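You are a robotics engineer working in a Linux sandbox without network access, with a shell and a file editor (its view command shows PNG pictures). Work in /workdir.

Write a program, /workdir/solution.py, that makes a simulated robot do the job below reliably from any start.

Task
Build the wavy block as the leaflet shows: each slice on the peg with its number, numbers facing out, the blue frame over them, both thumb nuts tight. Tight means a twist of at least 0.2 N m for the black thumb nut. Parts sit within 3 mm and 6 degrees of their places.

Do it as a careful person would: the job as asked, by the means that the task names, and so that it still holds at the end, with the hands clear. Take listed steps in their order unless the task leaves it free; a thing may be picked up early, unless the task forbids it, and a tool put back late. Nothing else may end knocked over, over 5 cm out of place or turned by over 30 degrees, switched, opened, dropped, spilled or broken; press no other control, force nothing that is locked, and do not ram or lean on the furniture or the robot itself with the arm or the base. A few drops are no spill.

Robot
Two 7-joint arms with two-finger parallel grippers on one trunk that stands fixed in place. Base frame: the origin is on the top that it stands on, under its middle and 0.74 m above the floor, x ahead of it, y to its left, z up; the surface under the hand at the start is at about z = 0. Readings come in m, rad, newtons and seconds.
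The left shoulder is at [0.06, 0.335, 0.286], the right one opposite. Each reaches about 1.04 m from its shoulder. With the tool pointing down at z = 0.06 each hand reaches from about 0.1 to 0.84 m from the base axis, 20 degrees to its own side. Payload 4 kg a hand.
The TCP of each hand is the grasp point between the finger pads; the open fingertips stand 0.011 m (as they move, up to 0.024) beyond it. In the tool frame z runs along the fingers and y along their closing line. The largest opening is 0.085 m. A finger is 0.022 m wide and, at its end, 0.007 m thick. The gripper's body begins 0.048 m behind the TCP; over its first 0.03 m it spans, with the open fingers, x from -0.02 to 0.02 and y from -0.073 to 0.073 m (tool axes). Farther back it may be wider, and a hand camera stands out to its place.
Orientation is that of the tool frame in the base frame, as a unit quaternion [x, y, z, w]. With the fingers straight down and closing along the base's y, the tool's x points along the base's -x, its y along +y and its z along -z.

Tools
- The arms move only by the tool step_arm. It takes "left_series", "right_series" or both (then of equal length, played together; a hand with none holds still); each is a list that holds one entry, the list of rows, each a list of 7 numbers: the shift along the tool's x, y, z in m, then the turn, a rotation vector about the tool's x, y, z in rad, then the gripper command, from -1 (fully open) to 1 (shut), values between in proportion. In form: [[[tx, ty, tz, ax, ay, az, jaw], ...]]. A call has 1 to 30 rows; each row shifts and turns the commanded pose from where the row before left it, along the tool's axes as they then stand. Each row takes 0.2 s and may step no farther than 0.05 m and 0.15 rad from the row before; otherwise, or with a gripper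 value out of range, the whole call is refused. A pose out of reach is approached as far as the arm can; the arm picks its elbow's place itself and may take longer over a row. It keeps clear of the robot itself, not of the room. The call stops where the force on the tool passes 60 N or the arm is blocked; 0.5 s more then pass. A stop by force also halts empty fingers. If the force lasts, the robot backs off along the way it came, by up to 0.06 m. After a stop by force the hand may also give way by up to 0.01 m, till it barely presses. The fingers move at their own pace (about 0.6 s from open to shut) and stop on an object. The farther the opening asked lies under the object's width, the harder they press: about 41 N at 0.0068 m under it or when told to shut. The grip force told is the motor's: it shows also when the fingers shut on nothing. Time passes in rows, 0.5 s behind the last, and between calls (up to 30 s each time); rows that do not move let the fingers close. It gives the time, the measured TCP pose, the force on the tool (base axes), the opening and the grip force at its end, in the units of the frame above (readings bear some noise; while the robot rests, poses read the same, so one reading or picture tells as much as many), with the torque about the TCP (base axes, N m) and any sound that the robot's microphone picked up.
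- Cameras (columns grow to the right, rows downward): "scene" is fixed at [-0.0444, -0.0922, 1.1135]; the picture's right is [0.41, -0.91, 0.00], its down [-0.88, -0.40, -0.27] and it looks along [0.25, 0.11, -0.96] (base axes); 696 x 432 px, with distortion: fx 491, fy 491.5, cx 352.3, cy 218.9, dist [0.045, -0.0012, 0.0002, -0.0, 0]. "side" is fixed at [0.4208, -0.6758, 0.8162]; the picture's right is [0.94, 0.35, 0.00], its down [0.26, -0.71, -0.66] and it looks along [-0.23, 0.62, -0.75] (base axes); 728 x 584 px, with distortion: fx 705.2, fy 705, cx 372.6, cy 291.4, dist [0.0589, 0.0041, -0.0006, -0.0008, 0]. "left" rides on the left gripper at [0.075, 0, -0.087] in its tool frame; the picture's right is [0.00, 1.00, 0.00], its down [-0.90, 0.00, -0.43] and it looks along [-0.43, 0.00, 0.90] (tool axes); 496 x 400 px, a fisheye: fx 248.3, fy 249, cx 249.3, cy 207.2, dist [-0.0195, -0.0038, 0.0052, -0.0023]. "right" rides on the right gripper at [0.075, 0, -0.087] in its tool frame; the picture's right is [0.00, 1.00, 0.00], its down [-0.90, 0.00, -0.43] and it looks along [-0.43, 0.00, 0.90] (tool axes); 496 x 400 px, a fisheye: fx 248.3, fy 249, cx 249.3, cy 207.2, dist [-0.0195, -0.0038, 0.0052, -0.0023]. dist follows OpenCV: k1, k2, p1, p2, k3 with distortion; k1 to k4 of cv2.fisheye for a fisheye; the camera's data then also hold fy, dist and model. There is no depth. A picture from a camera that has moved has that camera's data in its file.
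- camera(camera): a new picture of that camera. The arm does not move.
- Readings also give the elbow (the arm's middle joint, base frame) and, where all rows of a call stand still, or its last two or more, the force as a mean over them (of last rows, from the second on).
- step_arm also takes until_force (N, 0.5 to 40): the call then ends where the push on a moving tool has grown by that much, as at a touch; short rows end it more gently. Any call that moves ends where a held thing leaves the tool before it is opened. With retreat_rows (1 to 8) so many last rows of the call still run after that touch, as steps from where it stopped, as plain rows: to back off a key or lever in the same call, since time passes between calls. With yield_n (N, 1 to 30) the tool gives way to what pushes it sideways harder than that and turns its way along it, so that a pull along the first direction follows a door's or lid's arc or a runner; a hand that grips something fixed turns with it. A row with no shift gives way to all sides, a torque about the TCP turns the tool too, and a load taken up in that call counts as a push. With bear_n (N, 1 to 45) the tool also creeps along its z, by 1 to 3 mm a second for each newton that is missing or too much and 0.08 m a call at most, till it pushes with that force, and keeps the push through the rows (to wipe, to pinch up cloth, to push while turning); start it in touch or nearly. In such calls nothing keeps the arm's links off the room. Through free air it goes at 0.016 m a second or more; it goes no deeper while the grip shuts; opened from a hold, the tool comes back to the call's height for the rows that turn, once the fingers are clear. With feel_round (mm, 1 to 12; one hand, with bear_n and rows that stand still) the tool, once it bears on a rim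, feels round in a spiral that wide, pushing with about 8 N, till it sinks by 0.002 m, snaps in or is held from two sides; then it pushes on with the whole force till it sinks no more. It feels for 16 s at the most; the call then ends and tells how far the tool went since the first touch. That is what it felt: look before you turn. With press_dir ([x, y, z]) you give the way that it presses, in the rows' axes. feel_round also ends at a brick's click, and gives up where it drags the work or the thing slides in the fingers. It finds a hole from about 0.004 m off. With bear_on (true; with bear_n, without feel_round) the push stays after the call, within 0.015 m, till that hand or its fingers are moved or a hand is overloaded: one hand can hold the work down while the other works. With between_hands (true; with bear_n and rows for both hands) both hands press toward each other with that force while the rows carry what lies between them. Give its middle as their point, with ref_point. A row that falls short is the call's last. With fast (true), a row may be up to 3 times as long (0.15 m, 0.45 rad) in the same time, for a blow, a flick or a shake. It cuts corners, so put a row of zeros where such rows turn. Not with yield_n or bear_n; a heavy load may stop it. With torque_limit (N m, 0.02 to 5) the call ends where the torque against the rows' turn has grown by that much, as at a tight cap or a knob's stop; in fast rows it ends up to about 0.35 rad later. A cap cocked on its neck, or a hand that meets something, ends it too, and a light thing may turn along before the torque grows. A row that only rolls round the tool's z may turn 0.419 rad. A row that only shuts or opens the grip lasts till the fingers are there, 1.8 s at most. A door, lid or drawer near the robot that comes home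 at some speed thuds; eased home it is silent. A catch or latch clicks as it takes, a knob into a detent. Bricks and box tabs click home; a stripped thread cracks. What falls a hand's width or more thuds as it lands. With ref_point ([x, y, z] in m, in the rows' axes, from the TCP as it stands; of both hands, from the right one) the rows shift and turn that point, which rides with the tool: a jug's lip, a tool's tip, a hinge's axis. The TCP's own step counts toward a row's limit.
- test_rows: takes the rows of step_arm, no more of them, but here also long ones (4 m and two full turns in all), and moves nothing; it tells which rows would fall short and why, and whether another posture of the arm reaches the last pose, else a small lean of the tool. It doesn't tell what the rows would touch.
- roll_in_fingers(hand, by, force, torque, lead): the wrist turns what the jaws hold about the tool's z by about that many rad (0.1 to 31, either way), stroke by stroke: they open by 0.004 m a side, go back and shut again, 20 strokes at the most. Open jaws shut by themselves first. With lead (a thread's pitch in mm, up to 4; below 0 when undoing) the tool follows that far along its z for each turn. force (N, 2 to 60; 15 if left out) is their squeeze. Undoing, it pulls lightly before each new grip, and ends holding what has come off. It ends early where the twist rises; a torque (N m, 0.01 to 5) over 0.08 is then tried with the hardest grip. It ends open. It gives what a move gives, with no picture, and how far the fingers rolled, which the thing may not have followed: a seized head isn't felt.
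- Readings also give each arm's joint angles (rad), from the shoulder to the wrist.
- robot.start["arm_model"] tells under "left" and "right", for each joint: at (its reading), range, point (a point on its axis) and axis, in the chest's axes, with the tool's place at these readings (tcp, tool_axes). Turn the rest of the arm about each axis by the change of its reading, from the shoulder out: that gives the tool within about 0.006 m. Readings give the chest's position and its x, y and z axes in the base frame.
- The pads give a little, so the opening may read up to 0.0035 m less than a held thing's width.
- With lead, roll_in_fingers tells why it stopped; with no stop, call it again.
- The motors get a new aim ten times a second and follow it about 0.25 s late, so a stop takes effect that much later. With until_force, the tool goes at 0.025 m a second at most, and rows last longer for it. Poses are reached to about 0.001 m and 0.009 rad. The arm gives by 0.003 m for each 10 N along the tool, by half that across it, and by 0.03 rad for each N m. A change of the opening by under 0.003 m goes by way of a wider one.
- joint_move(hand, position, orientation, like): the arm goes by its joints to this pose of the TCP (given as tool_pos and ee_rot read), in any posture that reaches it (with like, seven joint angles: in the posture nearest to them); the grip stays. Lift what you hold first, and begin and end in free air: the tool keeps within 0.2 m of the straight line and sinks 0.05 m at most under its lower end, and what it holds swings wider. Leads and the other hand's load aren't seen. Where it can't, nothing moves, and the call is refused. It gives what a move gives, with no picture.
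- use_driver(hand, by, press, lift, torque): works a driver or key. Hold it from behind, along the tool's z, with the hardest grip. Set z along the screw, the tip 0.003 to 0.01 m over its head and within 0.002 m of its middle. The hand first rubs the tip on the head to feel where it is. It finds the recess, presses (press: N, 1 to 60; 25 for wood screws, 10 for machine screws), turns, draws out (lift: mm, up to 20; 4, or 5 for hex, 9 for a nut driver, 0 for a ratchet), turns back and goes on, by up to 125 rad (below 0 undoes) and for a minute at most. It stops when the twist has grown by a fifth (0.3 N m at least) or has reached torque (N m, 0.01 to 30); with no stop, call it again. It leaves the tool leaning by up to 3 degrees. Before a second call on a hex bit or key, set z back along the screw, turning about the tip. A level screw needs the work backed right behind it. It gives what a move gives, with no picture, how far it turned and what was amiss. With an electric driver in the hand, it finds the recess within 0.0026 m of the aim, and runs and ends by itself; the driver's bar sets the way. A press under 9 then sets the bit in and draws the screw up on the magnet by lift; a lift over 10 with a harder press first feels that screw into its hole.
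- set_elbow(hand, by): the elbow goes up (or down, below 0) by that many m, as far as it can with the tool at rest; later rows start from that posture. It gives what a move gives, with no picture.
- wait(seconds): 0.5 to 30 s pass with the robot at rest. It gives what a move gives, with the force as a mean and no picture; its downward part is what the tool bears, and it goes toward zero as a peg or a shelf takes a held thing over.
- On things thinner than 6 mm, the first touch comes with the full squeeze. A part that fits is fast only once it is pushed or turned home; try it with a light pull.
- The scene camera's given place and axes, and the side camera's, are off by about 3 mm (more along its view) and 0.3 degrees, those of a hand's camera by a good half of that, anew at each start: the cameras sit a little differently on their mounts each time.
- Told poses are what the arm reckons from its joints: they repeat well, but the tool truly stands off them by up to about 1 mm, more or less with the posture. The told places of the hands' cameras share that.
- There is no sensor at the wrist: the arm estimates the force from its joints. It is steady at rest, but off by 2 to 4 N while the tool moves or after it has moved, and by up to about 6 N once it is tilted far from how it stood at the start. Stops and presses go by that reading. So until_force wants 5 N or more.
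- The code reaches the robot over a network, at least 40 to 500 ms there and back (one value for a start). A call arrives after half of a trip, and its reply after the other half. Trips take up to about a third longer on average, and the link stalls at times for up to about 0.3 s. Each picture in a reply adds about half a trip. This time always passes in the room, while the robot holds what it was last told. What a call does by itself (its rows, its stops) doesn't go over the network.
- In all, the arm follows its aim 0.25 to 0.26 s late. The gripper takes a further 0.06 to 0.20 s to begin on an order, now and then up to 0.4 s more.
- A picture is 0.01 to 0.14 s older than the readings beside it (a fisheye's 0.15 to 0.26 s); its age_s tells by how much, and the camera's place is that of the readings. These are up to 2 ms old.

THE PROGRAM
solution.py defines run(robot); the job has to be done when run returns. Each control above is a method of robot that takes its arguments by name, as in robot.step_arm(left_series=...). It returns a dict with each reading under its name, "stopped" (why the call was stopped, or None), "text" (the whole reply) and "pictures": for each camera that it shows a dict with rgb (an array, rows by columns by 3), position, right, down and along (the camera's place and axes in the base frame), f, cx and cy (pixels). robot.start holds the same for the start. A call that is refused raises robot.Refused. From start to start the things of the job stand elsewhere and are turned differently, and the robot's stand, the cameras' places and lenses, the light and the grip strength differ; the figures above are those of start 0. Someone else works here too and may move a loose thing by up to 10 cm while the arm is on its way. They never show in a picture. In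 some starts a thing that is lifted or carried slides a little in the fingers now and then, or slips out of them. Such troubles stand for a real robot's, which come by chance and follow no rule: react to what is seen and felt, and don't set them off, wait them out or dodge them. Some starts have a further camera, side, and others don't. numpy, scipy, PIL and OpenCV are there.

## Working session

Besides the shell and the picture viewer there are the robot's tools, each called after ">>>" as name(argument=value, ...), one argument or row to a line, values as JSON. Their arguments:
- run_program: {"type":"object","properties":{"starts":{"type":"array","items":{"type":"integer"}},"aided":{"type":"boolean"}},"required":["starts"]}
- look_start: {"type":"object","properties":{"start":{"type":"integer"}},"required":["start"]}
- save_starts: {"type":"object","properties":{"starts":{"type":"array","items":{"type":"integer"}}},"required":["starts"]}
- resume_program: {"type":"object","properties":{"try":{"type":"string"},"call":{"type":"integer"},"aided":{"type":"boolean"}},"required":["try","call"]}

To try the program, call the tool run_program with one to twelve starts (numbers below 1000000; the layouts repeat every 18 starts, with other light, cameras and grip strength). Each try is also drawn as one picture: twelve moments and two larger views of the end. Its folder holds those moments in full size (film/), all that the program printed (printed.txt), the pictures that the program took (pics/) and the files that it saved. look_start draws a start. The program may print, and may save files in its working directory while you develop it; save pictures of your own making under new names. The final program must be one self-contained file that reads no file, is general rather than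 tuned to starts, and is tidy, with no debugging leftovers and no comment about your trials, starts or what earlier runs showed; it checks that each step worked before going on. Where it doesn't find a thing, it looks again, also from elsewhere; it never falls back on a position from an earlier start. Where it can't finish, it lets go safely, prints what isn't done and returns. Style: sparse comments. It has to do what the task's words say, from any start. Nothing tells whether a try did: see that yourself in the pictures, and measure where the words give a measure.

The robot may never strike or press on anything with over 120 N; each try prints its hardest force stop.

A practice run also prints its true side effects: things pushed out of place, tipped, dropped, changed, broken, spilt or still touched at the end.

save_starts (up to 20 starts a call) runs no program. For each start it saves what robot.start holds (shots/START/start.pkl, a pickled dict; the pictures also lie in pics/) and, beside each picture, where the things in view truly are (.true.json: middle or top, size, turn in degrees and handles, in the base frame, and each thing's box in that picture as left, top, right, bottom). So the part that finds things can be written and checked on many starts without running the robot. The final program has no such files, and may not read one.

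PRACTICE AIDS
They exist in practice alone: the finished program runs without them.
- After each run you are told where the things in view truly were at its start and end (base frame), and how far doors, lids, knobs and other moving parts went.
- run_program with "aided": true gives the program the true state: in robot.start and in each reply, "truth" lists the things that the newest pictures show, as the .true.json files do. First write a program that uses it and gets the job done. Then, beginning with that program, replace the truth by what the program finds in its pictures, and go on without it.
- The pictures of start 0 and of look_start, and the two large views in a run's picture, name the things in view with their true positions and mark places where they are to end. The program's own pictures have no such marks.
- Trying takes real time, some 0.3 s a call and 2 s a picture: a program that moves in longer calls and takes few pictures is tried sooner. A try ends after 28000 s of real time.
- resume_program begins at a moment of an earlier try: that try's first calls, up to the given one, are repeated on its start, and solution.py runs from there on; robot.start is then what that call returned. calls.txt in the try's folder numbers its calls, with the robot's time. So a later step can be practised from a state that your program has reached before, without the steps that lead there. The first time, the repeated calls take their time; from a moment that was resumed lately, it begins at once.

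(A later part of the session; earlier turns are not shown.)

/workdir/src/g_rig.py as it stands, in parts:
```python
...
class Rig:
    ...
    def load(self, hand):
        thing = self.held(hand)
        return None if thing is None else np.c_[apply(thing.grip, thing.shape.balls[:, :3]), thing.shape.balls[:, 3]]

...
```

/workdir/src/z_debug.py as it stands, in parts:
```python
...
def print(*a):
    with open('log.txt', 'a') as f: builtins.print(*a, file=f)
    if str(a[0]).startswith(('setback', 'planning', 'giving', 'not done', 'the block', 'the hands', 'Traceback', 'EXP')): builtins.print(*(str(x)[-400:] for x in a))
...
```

```bash
cd /workdir; cat t40.py; cat t38.py; cat exp9.py exp10.py exp_resume.py; cat dev.py; cat t32.py
```

```text
from dev import *
ims=[]
for st in (31,35,41):
    for f in sorted(glob.glob(f'runs/018_start{st}/p*.pkl'))[-14:]:
        k=int(f[-7:-4]); p=P(18,st,k)
        if p.hand and p.tool[2,3]<0.05:
            n=min((t for t in p.things if t.kind=='nut'),key=lambda t:np.linalg.norm(t.middle-p.tool[:3,3]))
            im,_=virt(p,n.middle,0.022,400,p.tool[:3,0]); ims.append((255*(im/255.)**0.6).astype(np.uint8))
ims=ims[:9]; ims+=[0*ims[0]]*(9-len(ims))
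cv2.imwrite('v/a.png',np.vstack([np.hstack(ims[i:i+3]) for i in (0,3,6)]))
import pickle, numpy as np, cv2
from scipy import ndimage
ims=[]
for run,st,k in ((18,36,95),(18,36,116),(18,30,12),(18,37,12)):
    rec=pickle.load(open(f'runs/{run:03d}_start{st}/p{k:03d}.pkl','rb'))
    b=rec['bare']; c=ndimage.binary_closing(b,np.ones((7,7)))
    im=np.zeros(b.shape+(3,),np.uint8); im[c]=(90,90,160); im[b]=(80,200,80)
    im=im[70:125,35:125][::-1,::-1]
    ims.append(cv2.resize(im,None,fx=7,fy=7,interpolation=cv2.INTER_NEAREST)); print(rec['table'])
cv2.imwrite('v/a.png',np.vstack([np.hstack(ims[:2]),np.hstack(ims[2:])]))
import glob
def _each(robot, act):
    fs = [sorted(glob.glob(f'/workdir/runs/018_start{s}/p*.pkl'))[-1] for s in range(30, 42)]
    f = min(fs, key=lambda f: abs(pickle.load(open(f, 'rb'))['state']['time_s'] - robot.start['time_s']))
    job = _restore(robot, f); rig = job.rig
    nuts = [t for t in job.scene.of('nut') if t.home is not None]
    nuts.sort(key=lambda t: min(np.linalg.norm(rig.tool(h)[:2, 3] - t.T[:2, 3]) for h in HANDS))
    for nut in nuts:
        placings = {hand: job.planner.placing(hand, nut, [nut.home]) for hand in HANDS}
        hand = min(HANDS, key=lambda h: placings[h][0]); job.adopt(hand)
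        for h in HANDS: rig.line(h, raised(rig.aim[h], max(0.16 - rig.tool(h)[2, 3], 0)))
        rig.go(hand, placings[hand][1], NUT_OPENING)
        seat = job.plate.T @ nut.home
        down = lambda: rig.line(hand, tool_down(apply(seat, Z * NUT_STANDOFF), yaw_of(rig.tool(hand))), step=0.005, until_force=10)
        down(); act(job, rig, hand, down)
        rig.aim[hand] = rig.tool(hand)
        rig.line(hand, raised(rig.aim[hand], HOVER))
def _roll(rig, hand, **a):
    r = rig.call('roll_in_fingers', hand=hand, **a); rig.aim[hand], rig.opening[hand] = rig.tool(hand), rig.width(hand)
    print('EXP', hand, a, r['stopped'], r.get('fingers rolled'), r.get('strokes'), r.get('heard'), r['time_s'], rig.tool(hand)[2, 3])
    return r
def _trace(rig, hand, jaw, n, step=0.012):
    robot = rig.robot
    robot.step_arm(**{hand + '_series': [[[0, 0, 0, 0, 0, 0, jaw]]]})
    M, W = [], []
    for i in range(n):
        r = robot.step_arm(**{hand + '_series': [[[0, 0, 0, 0, 0, step, jaw]]]})
        rig.state.update(r); M.append(r[hand + '_moment'][2]); W.append(rig.width(hand))
    rig.aim[hand] = rig.tool(hand)
    return np.array(M), np.array(W)
def run(robot):
    def act(job, rig, hand, down):
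        if job.first: job.first = False; return
        global NUT_STANDOFF
        base = _trace(rig, hand, rig.jaw(hand), 20)[0][4:].mean()
        for NUT_STANDOFF in (0.031, 0.027, 0.029, 0.033, 0.026):
            down(); z = rig.tool(hand)[2, 3]
            M, W = _trace(rig, hand, 1.0, 54)
            after = _trace(rig, hand, rig.jaw(hand), 16)[0][4:].mean()
            b, base = (base + after) / 2, after
            print('EXP', hand, NUT_STANDOFF, 'z', z, rig.tool(hand)[2, 3], 'base %.2f' % b, 'mean %.3f' % (M[2:].mean() - b), 'by sixes', (M.reshape(-1, 6).mean(1) - b).round(2), 'w', W.min(), W.max())
            print('   M', ' '.join('%.2f' % m for m in M - b)); print('   W', ' '.join('%.1f' % w for w in W * 1000))
    Job.first = True
    _each(robot, act)
def _restore(robot, f):
    rec = pickle.load(open(f, 'rb'))
    now = dict(robot.start)
    class R2:
        Refused = robot.Refused
        start = {**rec['state'], **now}
        def __getattr__(_, n): return getattr(robot, n)
    job = Job(R2()); sc, rig = job.scene, job.rig
    SH = {'plate': PLATE, 'leaflet': LEAFLET, 'frame': FRAME, 'nut': NUT}
    for d in rec['things']:
        t = Thing(d['kind'], SLICES[d['shape']] if d['kind'] == 'slice' else SH[d['kind']], d['T'])
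        t.number, t.hand, t.grip, t.home, t.blur, t.votes = d['number'], d['hand'], d['grip'], d['home'], d['blur'], d['votes']
        t.hold = d['hold'] and Grasp(*d['hold']); sc.things.append(t)
        if t.kind == 'nut' and t.home is not None: job.tight.add(t)
    sc.table, sc.bare, sc.fallen = rec['table'], rec['bare'], rec['fallen']
    sc.number_slices()
    rig.mount, job.plate_for = rec['mount'], rec['plate_for']
    rig.opening = {h: 0.0 if rig.held(h) else rig.width(h) for h in HANDS}
    _n[1] = rec['call']; _n[0] = 500
    print('EXP resumed at', rec['call'], rec['state']['time_s'], now['time_s'])
    return job
def _rest(job, count=99):
    todo = [(job.add_slice, n) for n in SLICES if not any(t.number == n and t.home is not None for t in job.scene.things)]
    todo += [(job.add_frame,)] * (not any(t.home is not None for t in job.scene.of('frame'))) + [(job.add_nut,)] * (2 - len(job.tight))
    try:
        for step in todo[:count]: job.persist(*step)
    except (Trouble, Hopeless) as e: print(f'giving up: {e}')
    except Exception: print(traceback.format_exc())
    print('not done:', job.undone())
def _which(robot):
    f = min(_CANDIDATES, key=lambda f: abs(pickle.load(open(f, 'rb'))['state']['time_s'] - robot.start['time_s']))
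    print('EXP record', f)
    return f
import pickle,glob,json,sys,os,time
for f in sorted(glob.glob('/workdir/src/[a-y]_*.py')): exec(compile(open(f).read(),f,'exec'))
from mont import mont,nat
np.set_printoptions(precision=4,suppress=True,linewidth=170)
def virt(v,target,half,n=300,up=Z):
    a=unit(np.array(target)-v.eye); d=np.linalg.norm(np.array(target)-v.eye)
    r=unit(np.cross(a,up)); dn=np.cross(a,r); g=np.linspace(-half,half,n)
    P=np.array(target)+g[None,:,None]*r+g[:,None,None]*dn
    uv=v.project(P).astype(np.float32)
    im=cv2.remap(v.rgb,uv[...,0],uv[...,1],cv2.INTER_CUBIC)[:,:,::-1]
    def proj(Q):
        Q=np.asarray(Q,float)-v.eye; Q=Q*d/(Q@a)[...,None]
        return (np.stack([Q@r,Q@dn],-1)+half)/(2*half)*(n-1)
    return np.ascontiguousarray((255*(im/255.)**0.8).astype(np.uint8)),proj
def truth(st):
    T={}
    for p in glob.glob(f'/workdir/shots/{st}/pics/*.true.json'):
        for t in json.load(open(p))['things']: T[(t['name'],tuple(t['centre']))]=t
    return list(T.values())
def loadp(f):
    r=pickle.load(open(f,'rb')); p=Picture(r['data'],r['balls'],r['hand']); p.T=r['T']; p.rec=r; p.name=f.split('/')[-1][:-4]
    return p
def run_dir(n): return glob.glob(f'/workdir/runs/{int(n):03d}_*')[0]
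def pics(n,*ks): 
    fs=sorted(glob.glob(run_dir(n)+'/p*.pkl')) if not ks else [run_dir(n)+f'/p{k:03d}.pkl' for k in ks]
    return [loadp(f) for f in fs]
def overlay(v,items,target=None,half=0.05,n=400,reach=2,up=Z):
    if target is not None: im,proj=virt(v,target,half,n,up)
    else:
        S=n/v.width; im=cv2.resize((255*(v.rgb[:,:,::-1]/255.)**0.7).astype(np.uint8),None,fx=S,fy=S,interpolation=cv2.INTER_CUBIC); proj=lambda Q:(v.project(Q)+.5)*S-.5
    for shape,T in items:
        e=v.edges(shape,T,reach,[o for o in items if o[1] is not T])
        if not len(e.index): continue
        for u,f,o in zip(proj(apply(T,e.points)),e.found,e.offset):
            cv2.circle(im,tuple(np.int32(np.round(u))),1,(0,255,0) if f>0.3 and abs(o)<0.7 else (0,0,255),-1)
    return im
SH={'plate':PLATE,'leaflet':LEAFLET,'frame':FRAME,'nut':NUT}
def things_of(rec):
    out=[]
    for d in rec['things']:
        t=Thing(d['kind'],SLICES[d['shape']] if d['kind']=='slice' else SH[d['kind']],d['T'])
        t.number,t.hand,t.grip,t.home,t.blur,t.votes=d['number'],d['hand'],d['grip'],d['home'],d['blur'],d['votes']
        t.hold=d['hold'] and Grasp(*(*d['hold'],np.eye(4))[:6]); out.append(t)
    return out
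def P(run,st,k):
    p=loadp(f'/workdir/runs/{int(run):03d}_start{st}/p{k:03d}.pkl'); p.things=things_of(p.rec); p.held=next((t for t in p.things if t.hand),None); return p
def ov(p,n=640,kinds=('slice','frame','nut','plate')):
    return overlay(p,[(t.shape,t.T) for t in p.things if t.kind in kinds],n=n)
def mm(T):
    v=untwist(T); return f'[{v[0]*1e3:.1f} {v[1]*1e3:.1f} {v[2]*1e3:.1f} | {np.degrees(v[3]):.1f} {np.degrees(v[4]):.1f} {np.degrees(v[5]):.1f}]'
from drops import *
from t12 import R
def located():
    if os.path.exists('located.pkl'): return pickle.load(open('located.pkl','rb'))
    out={}
    for d in D:
        v=views(d); sc=Scene(); sc.things=v[-1].things; sc.table=v[-1].rec['table']; sc.bare=v[-1].rec['bare']
        h=Hunt(sc,d[1],[SLICES[d[5]] if d[5] else SH[d[1]]])
        close=v[2:] if len(v)>3 else [p for p in v if p.hand]
        r=h.locate(close,np.array(d[3])+(0.01,-0.01,0))
        out[d]=r and r.T
    pickle.dump(out,open('located.pkl','wb')); return out
if __name__=='__main__':
  L=located(); sel=sys.argv[1:]
  for d in D:
    if sel and d[1] not in sel and str(d[0])+'_'+str(d[2]) not in sel and str(d[0]) not in sel: continue
    if L[d] is None: print(d,'not located'); continue
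    p=P(12,d[0],d[2]); sc=Scene(); sc.things=p.things; sc.table=p.rec['table']; sc.bare=p.rec['bare']
    rig=Rig(R(d[0]),sc); rig.state.update(p.rec['state']); pl=Planner(rig)
    t=Thing(d[1],SLICES[d[5]] if d[5] else SH[d[1]],L[d]); t.number=d[5] or None; sc.things.append(t)
    homes={'slice':[PEGS[t.number or 1]],'frame':[FRAME_SEAT],'nut':NUT_SEATS}[t.kind]
    s=f'{d[0]}_{d[2]} {d[1]} at {t.middle.round(3)} tilt {np.degrees(np.arccos(t.T[2,2])):.0f}: '; t0=time.time()
    for k in range(5):
        try: q=pl.plan(t,homes)
        except Trouble as e: s+='FAIL '+str(e); break
        n=q.grasp.name
        s+=f' | {q.hand[0]}'+(' final' if q.final else f' w={n[0]} yaw={np.degrees(n[1]):.0f} lean={np.degrees(n[2]):.0f} tool tilt {np.degrees(np.arccos(-(t.T@q.grasp.pose)[2,2])):.0f}->{np.degrees(np.arccos(-(q.goal@q.grasp.pose)[2,2])):.0f} to {q.goal[:2,3].round(2)} tilt {np.degrees(np.arccos(q.goal[2,2])):.0f}')
        t.T=q.goal
        if q.final: break
    print(s,f't={time.time()-t0:.0f}',flush=True)
```

View /workdir/v/a.png

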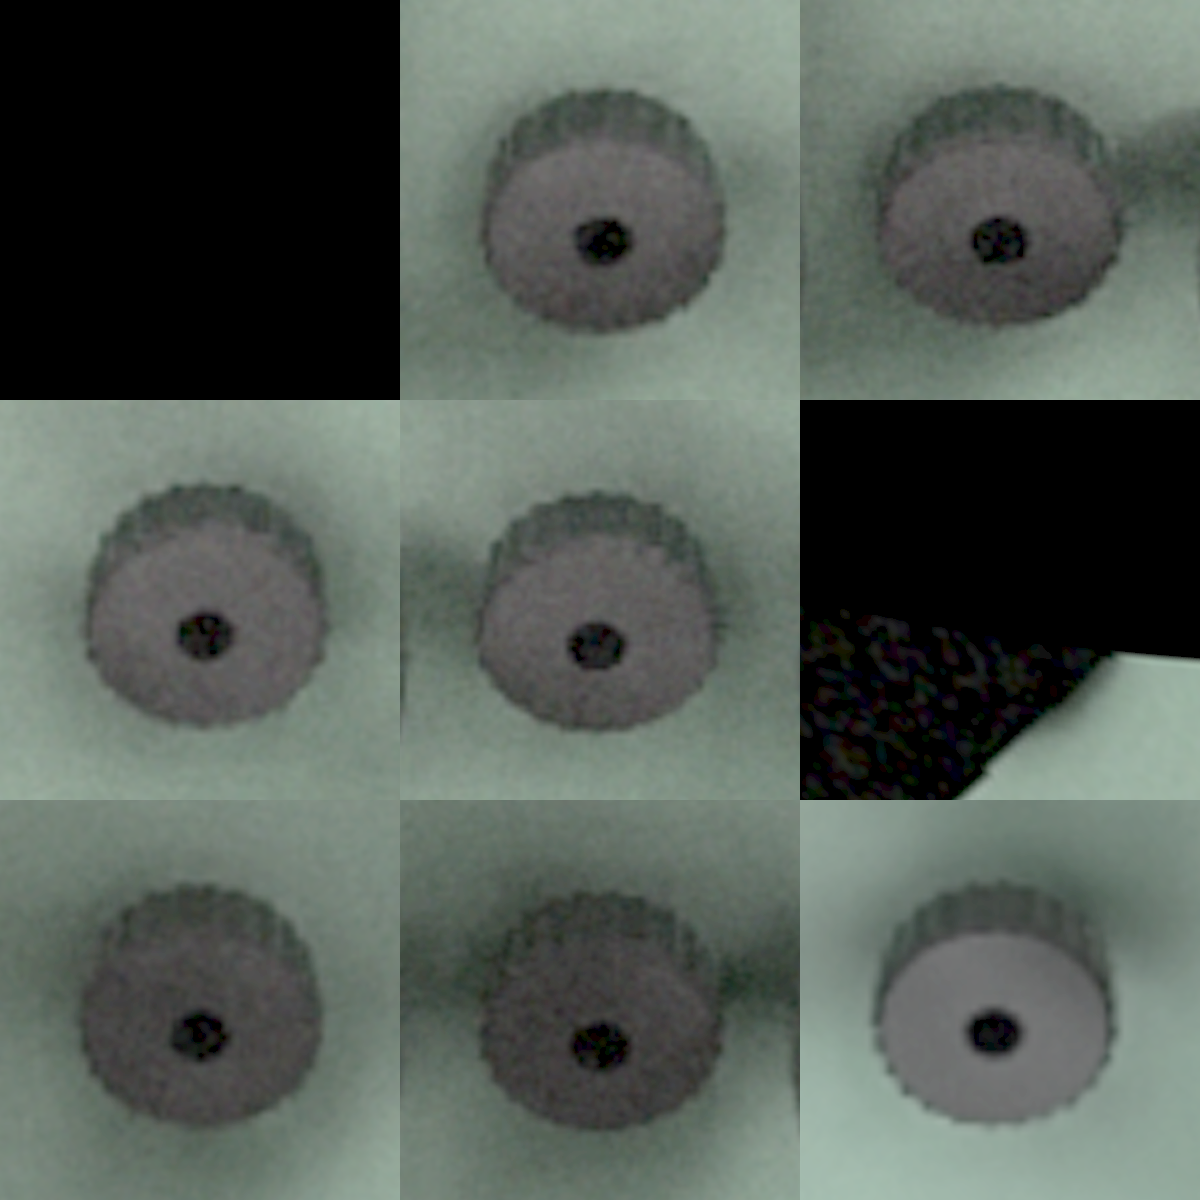

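```bash
cd /workdir; for s in 30 31 32 33 34 35 37 38 39 40 41; do echo == $s; grep -h "roll_in_fingers\|NUT HEIGHT\|CALIBRATED" runs/018_start$s/log.txt | sed -e "s/{'by': 31, //" -e "s/'torque': 0.34, 'lead': 1.0}//" | cut -c1-330; done
```

```text
== 30
CALIBRATED left plate [289.6 -139.0 10.1 | -0.2 0.1 -90.2] mount [0.4 0.1 -0.5 | -0.0 0.1 0.0]
CALIBRATED right plate [289.8 -141.1 10.1 | -0.2 0.1 -90.1] mount [-1.1 -0.7 -1.5 | 0.0 0.0 0.0]
   #261 629.1 roll_in_fingers right 'force': 20,  p=[0.2901, -0.0261, 0.0603] F=[-0.1, 3.5, 0.5] w=0.038 q7=-3.018  {'fingers rolled': 14.486, 'strokes': 6}
   #263 702.1 roll_in_fingers right 'force': 20,  p=[0.2896, -0.026, 0.061] F=[0.1, 1.2, -1.2] w=0.038 q7=-3.065  {'fingers rolled': 15.708, 'strokes': 6}
   #265 754.5 roll_in_fingers right 'force': 20,  p=[0.2899, -0.0258, 0.0608] F=[-0.7, 2.8, -1.4] w=0.038 q7=-0.995 the twist at the wrist rose to the torque asked for {'fingers rolled': 7.418, 'strokes': 5}
NUT HEIGHT 1.5
   #324 997.4 roll_in_fingers left 'force': 20,  p=[0.2898, -0.2539, 0.0616] F=[-0.9, -0.1, -1.5] w=0.0384 q7=2.773  {'fingers rolled': 13.788, 'strokes': 5}
   #326 1077.6 roll_in_fingers left 'force': 20,  p=[0.2896, -0.2533, 0.0609] F=[0.2, -1.6, -1.4] w=0.0388 q7=0.829  {'fingers rolled': 13.544, 'strokes': 7}
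   #328 1108.0 roll_in_fingers left 'force': 20,  p=[0.2897, -0.2535, 0.0635] F=[-1.6, 0.0, 0.0] w=0.0392 q7=0.187 the twist at the wrist rose to the torque asked for {'fingers rolled': 2.409, 'strokes': 4}
NUT HEIGHT 1.5
== 31
CALIBRATED left plate [289.9 60.5 11.5 | -0.1 0.1 -90.2] mount [0.2 -0.5 -0.4 | -0.1 0.1 0.0]
CALIBRATED right plate [290.2 59.3 11.5 | -0.1 0.1 -90.0] mount [0.9 -0.1 -1.6 | 0.0 -0.0 -0.0]
   #261 529.2 roll_in_fingers left 'force': 20,  p=[0.2895, -0.0542, 0.0619] F=[0.0, 1.5, -1.2] w=0.0379 q7=2.82  {'fingers rolled': 14.137, 'strokes': 6}
   #263 601.9 roll_in_fingers left 'force': 20,  p=[0.2896, -0.0538, 0.0626] F=[0.0, 0.4, 1.2] w=0.0384 q7=2.826  {'fingers rolled': 15.708, 'strokes': 6}
   #265 654.1 roll_in_fingers left 'force': 20,  p=[0.2899, -0.0538, 0.0634] F=[-1.0, 0.5, 0.5] w=0.0384 q7=0.768 the twist at the wrist rose to the torque asked for {'fingers rolled': 7.854, 'strokes': 5}
NUT HEIGHT 0.5
   #289 762.1 roll_in_fingers left 'force': 20,  p=[0.2896, 0.1742, 0.0608] F=[-1.1, 0.8, -0.1] w=0.0389 q7=2.861  {'fingers rolled': 14.661, 'strokes': 6}
   #291 843.6 roll_in_fingers left 'force': 20,  p=[0.2894, 0.1738, 0.0624] F=[0.0, -0.4, -0.6] w=0.0396 q7=1.888  {'fingers rolled': 14.556, 'strokes': 7}
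   #293 870.7 roll_in_fingers left 'force': 20,  p=[0.29, 0.1743, 0.0641] F=[-0.4, -0.2, 0.8] w=0.0391 q7=1.068 the twist at the wrist rose to the torque asked for {'fingers rolled': 1.99, 'strokes': 3}
NUT HEIGHT 1.0
== 32
CALIBRATED left plate [240.1 9.6 11.5 | -0.2 0.2 -90.2] mount [-0.1 0.8 0.4 | -0.2 -0.0 -0.0]
CALIBRATED right plate [242.0 12.2 11.5 | -0.1 0.2 -90.0] mount [0.5 -1.9 -1.9 | -0.1 0.0 0.0]
   #381 685.1 roll_in_fingers left 'force': 20,  p=[0.2401, -0.1032, 0.0612] F=[-1.0, -2.1, -2.3] w=0.0385 q7=2.894  {'fingers rolled': 14.312, 'strokes': 6}
   #383 757.9 roll_in_fingers left 'force': 20,  p=[0.2402, -0.1034, 0.0614] F=[-0.1, -2.9, -1.2] w=0.0385 q7=2.899  {'fingers rolled': 15.708, 'strokes': 6}
   #385 810.0 roll_in_fingers left 'force': 20,  p=[0.2404, -0.1035, 0.0634] F=[-2.1, -2.2, -0.7] w=0.0385 q7=0.534 the twist at the wrist rose to the torque asked for {'fingers rolled': 7.226, 'strokes': 5}
NUT HEIGHT 0.5
   #410 928.5 roll_in_fingers right 'force': 20,  p=[0.2409, 0.1245, 0.0621] F=[1.8, 0.9, 1.9] w=0.038 q7=-2.295  {'fingers rolled': 16.232, 'strokes': 6}
   #412 997.7 roll_in_fingers right 'force': 20,  p=[0.2406, 0.1254, 0.0624] F=[2.4, 0.0, 2.0] w=0.0385 q7=-2.347  {'fingers rolled': 12.566, 'strokes': 6}
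   #414 1028.1 roll_in_fingers right 'force': 20,  p=[0.2412, 0.1248, 0.0642] F=[2.8, 0.1, 1.5] w=0.0385 q7=-1.011 the twist at the wrist rose to the torque asked for {'fingers rolled': 1.972, 'strokes': 3}
NUT HEIGHT 2.5
   #421 1060.8 roll_in_fingers right 'force': 20,  p=[0.2416, 0.1244, 0.0645] F=[2.5, 0.4, 1.3] w=0.0395 q7=1.597 the twist at the wrist rose to the torque asked for {'fingers rolled': 0.332, 'strokes': 2}
NUT HEIGHT 1.0
== 33
CALIBRATED left plate [289.3 160.2 12.3 | 0.1 0.1 -90.2] mount [-0.7 1.3 0.8 | -0.0 0.0 0.0]
CALIBRATED right plate [291.0 161.0 12.2 | 0.1 0.1 -89.9] mount [-0.7 0.2 -0.9 | 0.0 0.0 0.0]
   #341 770.6 roll_in_fingers left 'force': 20,  p=[0.2902, 0.0459, 0.0635] F=[-0.9, 0.1, 0.6] w=0.0384 q7=2.937  {'fingers rolled': 14.835, 'strokes': 6}
   #343 844.0 roll_in_fingers left 'force': 20,  p=[0.29, 0.0463, 0.0612] F=[-0.6, 0.0, -0.7] w=0.0384 q7=2.786  {'fingers rolled': 15.533, 'strokes': 6}
   #345 896.1 roll_in_fingers left 'force': 20,  p=[0.2902, 0.0462, 0.0642] F=[0.6, 0.7, -0.9] w=0.0384 q7=0.26 the twist at the wrist rose to the torque asked for {'fingers rolled': 6.946, 'strokes': 5}
NUT HEIGHT 0.5
   #370 1018.5 roll_in_fingers right 'force': 20,  p=[0.2901, 0.2745, 0.0636] F=[1.1, 0.8, 0.6] w=0.0384 q7=-2.885  {'fingers rolled': 13.963, 'strokes': 5}
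   #372 1099.8 roll_in_fingers right 'force': 20,  p=[0.2901, 0.2744, 0.0636] F=[0.1, 0.4, 0.1] w=0.0388 q7=-1.183  {'fingers rolled': 13.788, 'strokes': 7}
   #374 1129.5 roll_in_fingers right 'force': 20,  p=[0.2895, 0.2737, 0.0643] F=[0.6, -0.3, 0.8] w=0.0392 q7=-0.229 the twist at the wrist rose to the torque asked for {'fingers rolled': 2.059, 'strokes': 4}
NUT HEIGHT 1.5
== 34
CALIBRATED left plate [289.6 59.4 9.8 | -0.1 0.0 -90.1] mount [1.9 0.2 -0.2 | -0.1 0.0 0.0]
CALIBRATED right plate [290.6 60.3 9.8 | -0.1 0.0 -90.0] mount [-0.1 0.4 2.2 | -0.0 -0.0 -0.0]
   #312 545.4 roll_in_fingers left 'force': 20,  p=[0.2903, -0.0545, 0.0609] F=[0.5, -2.0, -0.8] w=0.0384 q7=2.833  {'fingers rolled': 14.137, 'strokes': 6}
   #314 617.7 roll_in_fingers left 'force': 20,  p=[0.2901, -0.055, 0.06] F=[2.1, -3.3, -1.7] w=0.0384 q7=2.833  {'fingers rolled': 15.708, 'strokes': 6}
   #316 669.6 roll_in_fingers left 'force': 20,  p=[0.2908, -0.0543, 0.0619] F=[2.8, -2.4, -1.8] w=0.0384 q7=0.831 the twist at the wrist rose to the torque asked for {'fingers rolled': 7.854, 'strokes': 5}
NUT HEIGHT 0.5
   #355 794.0 roll_in_fingers left 'force': 20,  p=[0.29, 0.1739, 0.0607] F=[1.8, -0.2, -0.4] w=0.0384 q7=2.873  {'fingers rolled': 14.661, 'strokes': 6}
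   #357 875.6 roll_in_fingers left 'force': 20,  p=[0.2906, 0.1735, 0.0597] F=[1.8, -1.1, -0.3] w=0.0384 q7=1.515  {'fingers rolled': 14.102, 'strokes': 7}
   #359 901.5 roll_in_fingers left 'force': 20,  p=[0.2902, 0.1735, 0.0616] F=[1.0, -1.6, -2.4] w=0.0384 q7=0.883 the twist at the wrist rose to the torque asked for {'fingers rolled': 1.78, 'strokes': 4}
NUT HEIGHT 1.0
== 35
CALIBRATED left plate [290.2 -40.8 10.8 | -0.1 0.1 -90.0] mount [0.3 0.6 0.2 | -0.1 -0.0 -0.0]
CALIBRATED right plate [290.7 -39.0 10.8 | -0.1 0.1 -89.9] mount [1.1 -0.2 2.4 | -0.0 0.1 0.0]
   #272 553.8 roll_in_fingers right 'force': 20,  p=[0.2902, 0.0741, 0.0611] F=[0.0, -0.2, 0.7] w=0.0381 q7=-2.997  {'fingers rolled': 14.137, 'strokes': 6}
   #274 626.7 roll_in_fingers right 'force': 20,  p=[0.2902, 0.0741, 0.062] F=[-0.6, -0.4, 1.3] w=0.0381 q7=-3.033  {'fingers rolled': 15.708, 'strokes': 6}
   #276 678.9 roll_in_fingers right 'force': 20,  p=[0.2897, 0.0739, 0.0628] F=[1.4, -1.4, 1.7] w=0.0381 q7=-0.929 the twist at the wrist rose to the torque asked for {'fingers rolled': 7.4, 'strokes': 5}
NUT HEIGHT 1.0
   #301 783.9 roll_in_fingers left 'force': 20,  p=[0.2901, -0.1542, 0.0618] F=[1.2, 0.4, -1.2] w=0.0381 q7=2.913  {'fingers rolled': 14.137, 'strokes': 6}
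   #303 865.9 roll_in_fingers left 'force': 20,  p=[0.2905, -0.1544, 0.0617] F=[0.8, -0.7, 0.7] w=0.0384 q7=1.744  {'fingers rolled': 14.382, 'strokes': 7}
   #305 916.4 roll_in_fingers left 'force': 20,  p=[0.2902, -0.1541, 0.0626] F=[1.4, -1.3, 0.0] w=0.0384 q7=0.175 the twist at the wrist rose to the torque asked for {'fingers rolled': 4.398, 'strokes': 6}
NUT HEIGHT 1.5
== 37
CALIBRATED left plate [290.3 -139.6 11.7 | -0.0 0.0 -90.0] mount [0.7 0.4 0.2 | -0.0 0.0 0.0]
CALIBRATED right plate [291.3 -139.6 11.7 | -0.0 0.0 -90.1] mount [0.1 0.1 -3.5 | 0.1 0.1 0.0]
   #274 586.6 roll_in_fingers left 'force': 20,  p=[0.2908, -0.2537, 0.0633] F=[-0.3, -0.4, -1.0] w=0.0384 q7=2.752  {'fingers rolled': 13.788, 'strokes': 5}
   #276 659.2 roll_in_fingers left 'force': 20,  p=[0.291, -0.2535, 0.0626] F=[-1.3, 0.3, -0.3] w=0.0384 q7=2.765  {'fingers rolled': 15.708, 'strokes': 6}
   #278 711.8 roll_in_fingers left 'force': 20,  p=[0.2905, -0.2541, 0.0628] F=[0.1, -0.3, -1.0] w=0.0384 q7=0.74 the twist at the wrist rose to the torque asked for {'fingers rolled': 7.854, 'strokes': 5}
NUT HEIGHT 0.0
   #309 834.5 roll_in_fingers right 'force': 20,  p=[0.2904, -0.0258, 0.0629] F=[0.3, 0.2, -0.1] w=0.0384 q7=-3.026  {'fingers rolled': 14.486, 'strokes': 6}
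   #311 915.2 roll_in_fingers right 'force': 20,  p=[0.2904, -0.0253, 0.0627] F=[1.6, 0.1, -0.5] w=0.0384 q7=-1.464  {'fingers rolled': 13.666, 'strokes': 7}
   #313 945.3 roll_in_fingers right 'force': 20,  p=[0.2905, -0.0253, 0.0652] F=[0.1, 0.6, 0.0] w=0.0384 q7=-0.846 the twist at the wrist rose to the torque asked for {'fingers rolled': 2.164, 'strokes': 4}
NUT HEIGHT 2.0
== 38
CALIBRATED left plate [290.3 60.4 11.5 | -0.2 -0.1 -90.2] mount [-0.4 -0.1 -0.1 | -0.0 0.1 0.0]
CALIBRATED right plate [290.7 59.2 11.5 | -0.2 -0.0 -89.9] mount [0.8 1.3 -0.8 | 0.1 -0.0 -0.0]
   #249 462.2 roll_in_fingers right 'force': 20,  p=[0.2905, -0.0539, 0.0613] F=[0.0, 0.4, 0.2] w=0.0385 q7=-2.943  {'fingers rolled': 14.486, 'strokes': 6}
   #251 534.3 roll_in_fingers right 'force': 20,  p=[0.2897, -0.0539, 0.0625] F=[1.4, -0.4, 2.1] w=0.0385 q7=-3.014  {'fingers rolled': 15.708, 'strokes': 6}
   #253 590.4 roll_in_fingers right 'force': 20,  p=[0.2899, -0.0544, 0.0638] F=[0.4, -0.7, 2.9] w=0.0393 q7=-1.946 it turns too hard, or the strokes slip, at about 0.32 N m {'fingers rolled': 7.418, 'strokes': 5}
NUT HEIGHT 1.0
   #280 700.4 roll_in_fingers left 'force': 20,  p=[0.2901, 0.1742, 0.0612] F=[0.4, -0.9, 0.6] w=0.0385 q7=2.869  {'fingers rolled': 14.661, 'strokes': 6}
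   #282 781.8 roll_in_fingers left 'force': 20,  p=[0.2902, 0.174, 0.0627] F=[-1.4, 0.3, -0.7] w=0.0385 q7=2.197 it turns too hard, or the strokes slip, at about 0.24 N m {'fingers rolled': 14.469, 'strokes': 7}
   #284 861.0 roll_in_fingers left 'force': 20,  p=[0.2912, 0.1742, 0.068] F=[-0.9, 0.4, 0.9] w=0.0385 q7=1.574  {'fingers rolled': 12.811, 'strokes': 6}
   #286 931.8 roll_in_fingers left 'force': 40,  p=[0.2909, 0.1741, 0.0677] F=[-0.1, 1.4, -0.7] w=0.0385 q7=1.257  {'fingers rolled': 9.058, 'strokes': 8}
   #288 993.5 roll_in_fingers left 'force': 60,  p=[0.2905, 0.1746, 0.0679] F=[-0.2, -0.6, 0.7] w=0.0387 q7=2.824  {'fingers rolled': 11.345, 'strokes': 5}
   #290 1063.5 roll_in_fingers left 'force': 60,  p=[0.29, 0.1751, 0.0705] F=[0.9, 0.5, 0.0] w=0.0395 q7=2.805  {'fingers rolled': 12.566, 'strokes': 5}
   #292 1129.6 roll_in_fingers left 'force': 60,  p=[0.2901, 0.1741, 0.0668] F=[-0.5, 0.5, 0.8] w=0.0385 q7=1.534  {'fingers rolled': 8.971, 'strokes': 5}
   #302 1227.7 roll_in_fingers right 'force': 20,  p=[0.2899, 0.1743, 0.0643] F=[2.1, -1.5, 3.6] w=0.0385 q7=-1.925  {'fingers rolled': 13.683, 'strokes': 6}
   #304 1296.6 roll_in_fingers right 'force': 20,  p=[0.2897, 0.1742, 0.0646] F=[1.7, -1.6, 2.1] w=0.0385 q7=-3.012  {'fingers rolled': 13.788, 'strokes': 5}
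   #306 1338.5 roll_in_fingers right 'force': 20,  p=[0.2902, 0.1741, 0.0637] F=[1.7, -0.7, 3.2] w=0.0387 q7=-1.333 the twist at the wrist rose to the torque asked for {'fingers rolled': 4.276, 'strokes': 4}
NUT HEIGHT 1.5
== 39
CALIBRATED left plate [289.2 60.3 11.9 | -0.1 0.2 -90.1] mount [0.8 -0.1 -0.0 | -0.0 -0.0 -0.0]
CALIBRATED right plate [289.9 60.7 11.9 | -0.1 0.2 -90.2] mount [0.4 1.6 1.7 | -0.1 0.1 0.1]
   #374 824.1 roll_in_fingers left 'force': 20,  p=[0.2899, -0.054, 0.0618] F=[-0.2, -0.2, -0.3] w=0.0382 q7=2.829  {'fingers rolled': 14.137, 'strokes': 6}
   #376 897.2 roll_in_fingers left 'force': 20,  p=[0.2903, -0.0531, 0.0636] F=[-0.8, -0.3, -1.3] w=0.0386 q7=2.854  {'fingers rolled': 15.708, 'strokes': 6}
   #378 950.2 roll_in_fingers left 'force': 20,  p=[0.2905, -0.0533, 0.0645] F=[-1.0, -0.9, -0.1] w=0.0386 q7=0.712 the twist at the wrist rose to the torque asked for {'fingers rolled': 7.4, 'strokes': 5}
NUT HEIGHT 0.5
   #402 1057.2 roll_in_fingers left 'force': 20,  p=[0.2896, 0.1748, 0.0617] F=[-0.9, -1.2, -1.1] w=0.0378 q7=2.855  {'fingers rolled': 14.661, 'strokes': 6}
   #404 1140.0 roll_in_fingers left 'force': 20,  p=[0.2899, 0.1738, 0.0625] F=[-0.9, -0.2, 0.3] w=0.0382 q7=1.901  {'fingers rolled': 14.556, 'strokes': 7}
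   #406 1168.0 roll_in_fingers left 'force': 20,  p=[0.2903, 0.1745, 0.0652] F=[-1.0, -2.1, -0.7] w=0.0394 q7=0.988 the twist at the wrist rose to the torque asked for {'fingers rolled': 1.257, 'strokes': 3}
NUT HEIGHT 1.0
== 40
CALIBRATED left plate [290.5 60.2 11.2 | -0.0 -0.0 -90.1] mount [0.5 1.0 0.5 | 0.0 0.1 0.0]
CALIBRATED right plate [289.0 60.6 11.2 | -0.0 -0.0 -90.2] mount [0.6 0.2 -1.4 | 0.0 0.0 0.0]
   #278 583.4 roll_in_fingers right 'force': 20,  p=[0.2908, -0.0539, 0.0615] F=[0.3, 1.0, -1.1] w=0.0379 q7=-2.941  {'fingers rolled': 14.486, 'strokes': 6}
   #280 656.1 roll_in_fingers right 'force': 20,  p=[0.2903, -0.0539, 0.0605] F=[0.1, -0.3, 1.2] w=0.0384 q7=-3.0  {'fingers rolled': 15.708, 'strokes': 6}
   #282 707.5 roll_in_fingers right 'force': 20,  p=[0.2899, -0.0538, 0.0637] F=[-0.6, 0.3, 0.6] w=0.0384 q7=-0.834 the twist at the wrist rose to the torque asked for {'fingers rolled': 7.4, 'strokes': 5}
NUT HEIGHT -0.5
   #309 826.8 roll_in_fingers left 'force': 20,  p=[0.2901, 0.1742, 0.0631] F=[1.1, 0.0, 1.3] w=0.0379 q7=2.885  {'fingers rolled': 14.661, 'strokes': 6}
   #311 907.5 roll_in_fingers left 'force': 20,  p=[0.2896, 0.1742, 0.0593] F=[0.5, 1.7, 1.5] w=0.0384 q7=1.618 it turns too hard, or the strokes slip, at about 0.27 N m {'fingers rolled': 14.032, 'strokes': 7}
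   #313 936.8 roll_in_fingers left 'force': 20,  p=[0.2899, 0.1741, 0.0636] F=[0.3, 0.7, 0.0] w=0.0391 q7=0.251 the twist at the wrist rose to the torque asked for {'fingers rolled': 1.85, 'strokes': 3}
NUT HEIGHT 1.0
== 41
CALIBRATED left plate [291.0 60.5 13.2 | -0.1 0.0 -90.1] mount [-0.4 -1.6 -0.6 | -0.0 0.1 0.0]
CALIBRATED right plate [289.3 59.9 13.2 | -0.1 0.1 -89.8] mount [0.7 1.7 -4.1 | 0.0 0.0 0.0]
   #280 587.9 roll_in_fingers left 'force': 20,  p=[0.2902, -0.0543, 0.0632] F=[0.6, 0.5, -0.1] w=0.0384 q7=2.822  {'fingers rolled': 14.137, 'strokes': 6}
   #282 660.7 roll_in_fingers left 'force': 20,  p=[0.29, -0.054, 0.0633] F=[0.2, 1.2, 1.0] w=0.0384 q7=2.824  {'fingers rolled': 15.708, 'strokes': 6}
   #284 728.8 roll_in_fingers left 'force': 20,  p=[0.2903, -0.0543, 0.0655] F=[-0.5, 0.0, -1.6] w=0.0388 q7=0.489 the twist at the wrist rose to the torque asked for {'fingers rolled': 9.529, 'strokes': 6}
NUT HEIGHT 0.5
   #307 830.0 roll_in_fingers left 'force': 20,  p=[0.2902, 0.1743, 0.062] F=[-0.1, 0.9, 0.5] w=0.0384 q7=2.901  {'fingers rolled': 14.661, 'strokes': 6}
   #309 910.4 roll_in_fingers left 'force': 20,  p=[0.2903, 0.174, 0.0641] F=[-1.1, 0.3, -0.4] w=0.0384 q7=1.14 it turns too hard, or the strokes slip, at about 0.19 N m {'fingers rolled': 13.142, 'strokes': 7}
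   #311 973.1 roll_in_fingers left 'force': 20,  p=[0.2905, 0.1742, 0.0689] F=[-2.6, 0.5, 0.1] w=0.0388 q7=1.25 the twist at the wrist rose to the torque asked for {'fingers rolled': 9.407, 'strokes': 6}
NUT HEIGHT 1.5
```

```bash
cd /workdir; ls runs | tail -30; for d in $(ls -d runs/0{19,2?}_* 2>/dev/null); do echo == $d; grep -h "^EXP" $d/log.txt | grep -i "roll\|torque" | cut -c1-300 | head -12; done
```

```text
012_start2
012_start3
012_start6
012_start7
013_start0
013_start1
013_start3
013_start4
013_start5
013_start8
014_start1
015_start1
016_start1
017_start5
018_start30
018_start31
018_start32
018_start33
018_start34
018_start35
018_start36
018_start37
018_start38
018_start39
018_start40
018_start41
019_start38
020_start31
021_start31
022_start41
== runs/019_start38
EXP 0 moments 0.04 0.03 -0.01 0.08 turned 0.218 z 0.065 stopped in row 5 (left hand): the torque grew by the amount asked; the commanded pose is now the measured one
EXP 1 moments -0.09 -0.02 -0.16 -0.14 turned 0.432 z 0.0642 stopped in row 10 (left hand): the torque grew by the amount asked; the commanded pose is now the measured one
EXP 2 moments -0.22 -0.21 -0.16 -0.04 turned 0.327 z 0.064 stopped in row 4 (left hand): the torque grew by the amount asked; the commanded pose is now the measured one
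EXP 3 moments -0.05 0.01 0.22 0.18 turned 0.21 z 0.0619 stopped in row 6 (left hand): the torque grew by the amount asked; the commanded pose is now the measured one
EXP 5 moments 0.11 0.14 -0.02 0.23 turned 0.628 z 0.063 stopped in row 23 (left hand): the torque grew by the amount asked; the commanded pose is now the measured one
== runs/020_start31
== runs/021_start31
EXP right {'by': 3, 'force': 60, 'torque': 1.5} None 3.002 2 None 907.3 0.0645
EXP right {'by': 3, 'force': 60, 'torque': 1.5} None 3.002 3 None 927.1 0.0635
EXP right {'by': 3, 'force': 60, 'torque': 1.5} None 3.002 2 None 958.4 0.0645
EXP right {'by': 3, 'force': 60, 'torque': 1.5} None 3.002 2 None 968.6 0.0646
== runs/022_start41
```

```bash
cd /workdir; cat > t41.py <<'E'
import pickle,glob
for s in range(30,42):
    g=[]
    for f in sorted(glob.glob(f'runs/018_start{s}/p*.pkl'))[10:40]:
        st=pickle.load(open(f,'rb'))['state']; g+=[st['left_grasp_force'],st['right_grasp_force']]
    print(s,max(g))
E
python3 t41.py; for s in 30 32 33 35 37 40; do tail -n 2 runs/018_start$s/calls.txt | cut -c1-200; done; cat exp8.py; cat runs/022_start41/log.txt | grep -v "^   #\|picture" | cut -c1-400
```

```text
30 43.2
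31 30.2
32 32.1
33 31.1
34 39.1
35 43.5
36 43.2
37 28.4
38 24.3
39 43.5
40 34.1
41 23.4
331 1112.2 s step_arm
332 1113.3 s step_arm
424 1063.5 s step_arm
425 1064.9 s step_arm
377 1133.5 s step_arm
378 1135.2 s step_arm
308 919.7 s step_arm
309 920.6 s step_arm
316 948.6 s step_arm
317 950.0 s step_arm
316 940.2 s step_arm
317 941.2 s step_arm
import glob
def run(robot):
    fs = [sorted(glob.glob(f'/workdir/runs/018_start{s}/p*.pkl'))[-1] for s in range(30, 42)]
    f = min(fs, key=lambda f: abs(pickle.load(open(f, 'rb'))['state']['time_s'] - robot.start['time_s']))
    job = _restore(robot, f); rig = job.rig
    nuts = [t for t in job.scene.of('nut') if t.home is not None]
    nuts.sort(key=lambda t: min(np.linalg.norm(rig.tool(h)[:2, 3] - t.T[:2, 3]) for h in HANDS))
    for nut in nuts:
        placings = {hand: job.planner.placing(hand, nut, [nut.home]) for hand in HANDS}
        hand = min(HANDS, key=lambda h: placings[h][0]); job.adopt(hand)
        for h in HANDS: rig.line(h, raised(rig.aim[h], max(0.16 - rig.tool(h)[2, 3], 0)))
        rig.go(hand, placings[hand][1], NUT_OPENING)
        seat = job.plate.T @ nut.home
        rig.line(hand, tool_down(apply(seat, Z * NUT_STANDOFF), yaw_of(rig.tool(hand))), step=0.005, until_force=10)
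        out = []
        for jaw, n in ((rig.jaw(hand), 30), (1.0, 50), (rig.jaw(hand), 30)):
            robot.step_arm(**{hand + '_series': [[[0, 0, 0, 0, 0, 0, jaw]]]})
            M, Yw = [], []
            for i in range(n):
                r = robot.step_arm(**{hand + '_series': [[[0, 0, 0, 0, 0, 0.012, jaw]]]})
                rig.state.update(r); M.append(r[hand + '_moment'][2]); Yw.append(yaw_of(rig.tool(hand)))
            out.append(np.array(M)); print('EXP', hand, 'jaw', round(jaw, 2), 'turned', round(wrap(Yw[0] - Yw[-1]), 3), 'M', ' '.join('%.2f' % m for m in M))
        base = np.r_[out[0][5:], out[2][5:]].mean()
        print('EXP nut at', nut.T[:2, 3], 'base %.3f' % base, 'std %.3f' % out[0].std(), 'by tens', (out[1].reshape(-1, 10).mean(1) - base).round(2))
        rig.aim[hand] = rig.tool(hand)
        rig.line(hand, raised(rig.aim[hand], HOVER))
EXP resumed at 312 973.1 992.8
EXP right 0.031 z 0.0667 0.0657 base -0.13 mean 0.186 by sixes [0.11 0.31 0.28 0.25 0.21 0.12 0.06 0.08 0.21] w 0.0252 0.026
   M 0.07 0.01 0.01 0.11 0.17 0.25 0.29 0.33 0.27 0.33 0.29 0.33 0.34 0.32 0.26 0.25 0.22 0.28 0.24 0.25 0.23 0.25 0.26 0.24 0.26 0.22 0.19 0.22 0.18 0.18 0.12 0.10 0.10 0.12 0.14 0.15 0.10 0.10 0.05 0.04 0.06 0.02 0.01 0.05 0.06 0.06 0.15 0.11 0.08 0.11 0.21 0.26 0.27 0.29
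   W 25.2 25.2 25.2 25.2 25.2 25.2 25.2 25.2 25.2 25.2 25.7 25.7 25.7 25.7 25.7 25.7 25.7 25.7 25.7 26.0 26.0 26.0 26.0 26.0 26.0 26.0 26.0 26.0 26.0 26.0 26.0 26.0 26.0 26.0 26.0 25.7 25.7 25.7 25.7 25.7 25.7 25.7 25.7 25.2 25.2 25.2 25.2 25.2 25.2 25.2 25.2 25.2 25.2 25.2
EXP right 0.027 z 0.0624 0.062 base -0.12 mean 0.131 by sixes [ 0.17  0.17  0.07  0.1   0.26  0.18  0.14  0.1  -0.01] w 0.0252 0.026
   M 0.18 0.15 0.17 0.20 0.16 0.13 0.17 0.19 0.23 0.16 0.12 0.15 0.14 0.14 0.04 0.01 0.08 0.02 0.08 0.06 0.06 0.11 0.11 0.17 0.14 0.26 0.34 0.26 0.29 0.28 0.21 0.18 0.13 0.19 0.16 0.19 0.05 0.13 0.19 0.19 0.15 0.14 0.13 0.14 0.06 0.05 0.11 0.12 0.00 0.04 -0.03 0.02 -0.04 -0.03
   W 26.0 26.0 26.0 26.0 26.0 26.0 26.0 26.0 25.7 25.7 25.7 25.7 25.7 25.7 25.7 25.7 25.2 25.2 25.2 25.2 25.2 25.2 25.2 25.2 25.2 25.2 25.2 25.7 25.7 25.7 25.7 25.7 25.7 25.7 25.7 26.0 26.0 26.0 26.0 26.0 26.0 26.0 26.0 26.0 26.0 26.0 26.0 26.0 26.0 26.0 26.0 26.0 25.7 25.7
EXP right 0.029 z 0.064 0.0647 base -0.08 mean 0.149 by sixes [ 0.34  0.24  0.25  0.1   0.05 -0.03  0.04  0.33  0.08] w 0.0252 0.026
   M 0.35 0.32 0.22 0.44 0.32 0.35 0.24 0.26 0.18 0.26 0.34 0.16 0.31 0.28 0.21 0.28 0.22 0.20 -0.10 0.10 0.15 0.14 0.10 0.16 0.02 0.11 0.04 0.06 0.02 0.05 0.00 -0.05 0.00 -0.07 0.00 -0.10 0.00 -0.09 -0.05 0.16 0.06 0.15 0.28 0.23 0.40 0.36 0.37 0.31 0.12 0.10 0.17 0.09 0.00 -0.02
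   W 25.7 25.7 25.7 25.7 25.7 25.7 25.7 25.7 26.0 26.0 26.0 26.0 26.0 26.0 26.0 26.0 26.0 26.0 26.0 26.0 26.0 26.0 26.0 26.0 26.0 25.7 25.7 25.7 25.7 25.7 25.7 25.7 25.7 25.7 25.2 25.2 25.2 25.2 25.2 25.2 25.2 25.2 25.2 25.2 25.7 25.7 25.7 25.7 25.7 25.7 25.7 25.7 25.7 26.0
EXP right 0.033 z 0.0674 0.0678 base -0.10 mean 0.041 by sixes [-0.04 -0.03  0.05  0.11  0.05  0.1   0.09  0.08 -0.04] w 0.0252 0.026
   M 0.04 -0.03 -0.16 -0.01 0.01 -0.15 -0.14 -0.04 -0.07 0.02 0.02 0.03 0.05 0.03 0.05 0.07 0.11 -0.04 0.18 0.11 0.05 0.10 0.11 0.08 0.05 0.05 0.10 0.07 -0.01 0.03 0.08 0.07 0.14 0.11 0.14 0.01 0.05 0.11 0.00 0.11 0.12 0.10 0.16 0.07 0.10 0.03 0.07 0.01 -0.10 0.04 -0.06 -0.07 0.04 -0.12
   W 25.7 25.7 25.7 25.7 25.7 25.7 25.7 25.2 25.2 25.2 25.2 25.2 25.2 25.2 25.2 25.2 25.2 25.2 25.7 25.7 25.7 25.7 25.7 25.7 25.7 25.7 26.0 26.0 26.0 26.0 26.0 26.0 26.0 26.0 26.0 26.0 26.0 26.0 26.0 26.0 26.0 26.0 26.0 25.7 25.7 25.7 25.7 25.7 25.7 25.7 25.7 25.2 25.2 25.2
EXP right 0.026 z 0.06 0.06 base -0.15 mean 0.238 by sixes [0.24 0.23 0.21 0.04 0.16 0.32 0.33 0.33 0.26] w 0.0252 0.026
   M 0.11 0.22 0.30 0.27 0.30 0.21 0.15 0.28 0.28 0.18 0.22 0.27 0.20 0.22 0.23 0.20 0.20 0.16 0.15 0.01 -0.07 0.09 0.07 -0.04 0.01 0.13 0.12 0.23 0.24 0.18 0.15 0.27 0.39 0.27 0.41 0.40 0.39 0.34 0.34 0.33 0.24 0.34 0.37 0.39 0.38 0.27 0.26 0.29 0.30 0.28 0.20 0.24 0.28 0.21
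   W 26.0 26.0 26.0 26.0 26.0 26.0 26.0 26.0 26.0 26.0 26.0 26.0 26.0 26.0 26.0 26.0 25.7 25.7 25.7 25.7 25.7 25.7 25.7 25.7 25.2 25.2 25.2 25.2 25.2 25.2 25.2 25.2 25.2 25.2 25.2 25.7 25.7 25.7 25.7 25.7 25.7 25.7 25.7 26.0 26.0 26.0 26.0 26.0 26.0 26.0 26.0 26.0 26.0 26.0
```

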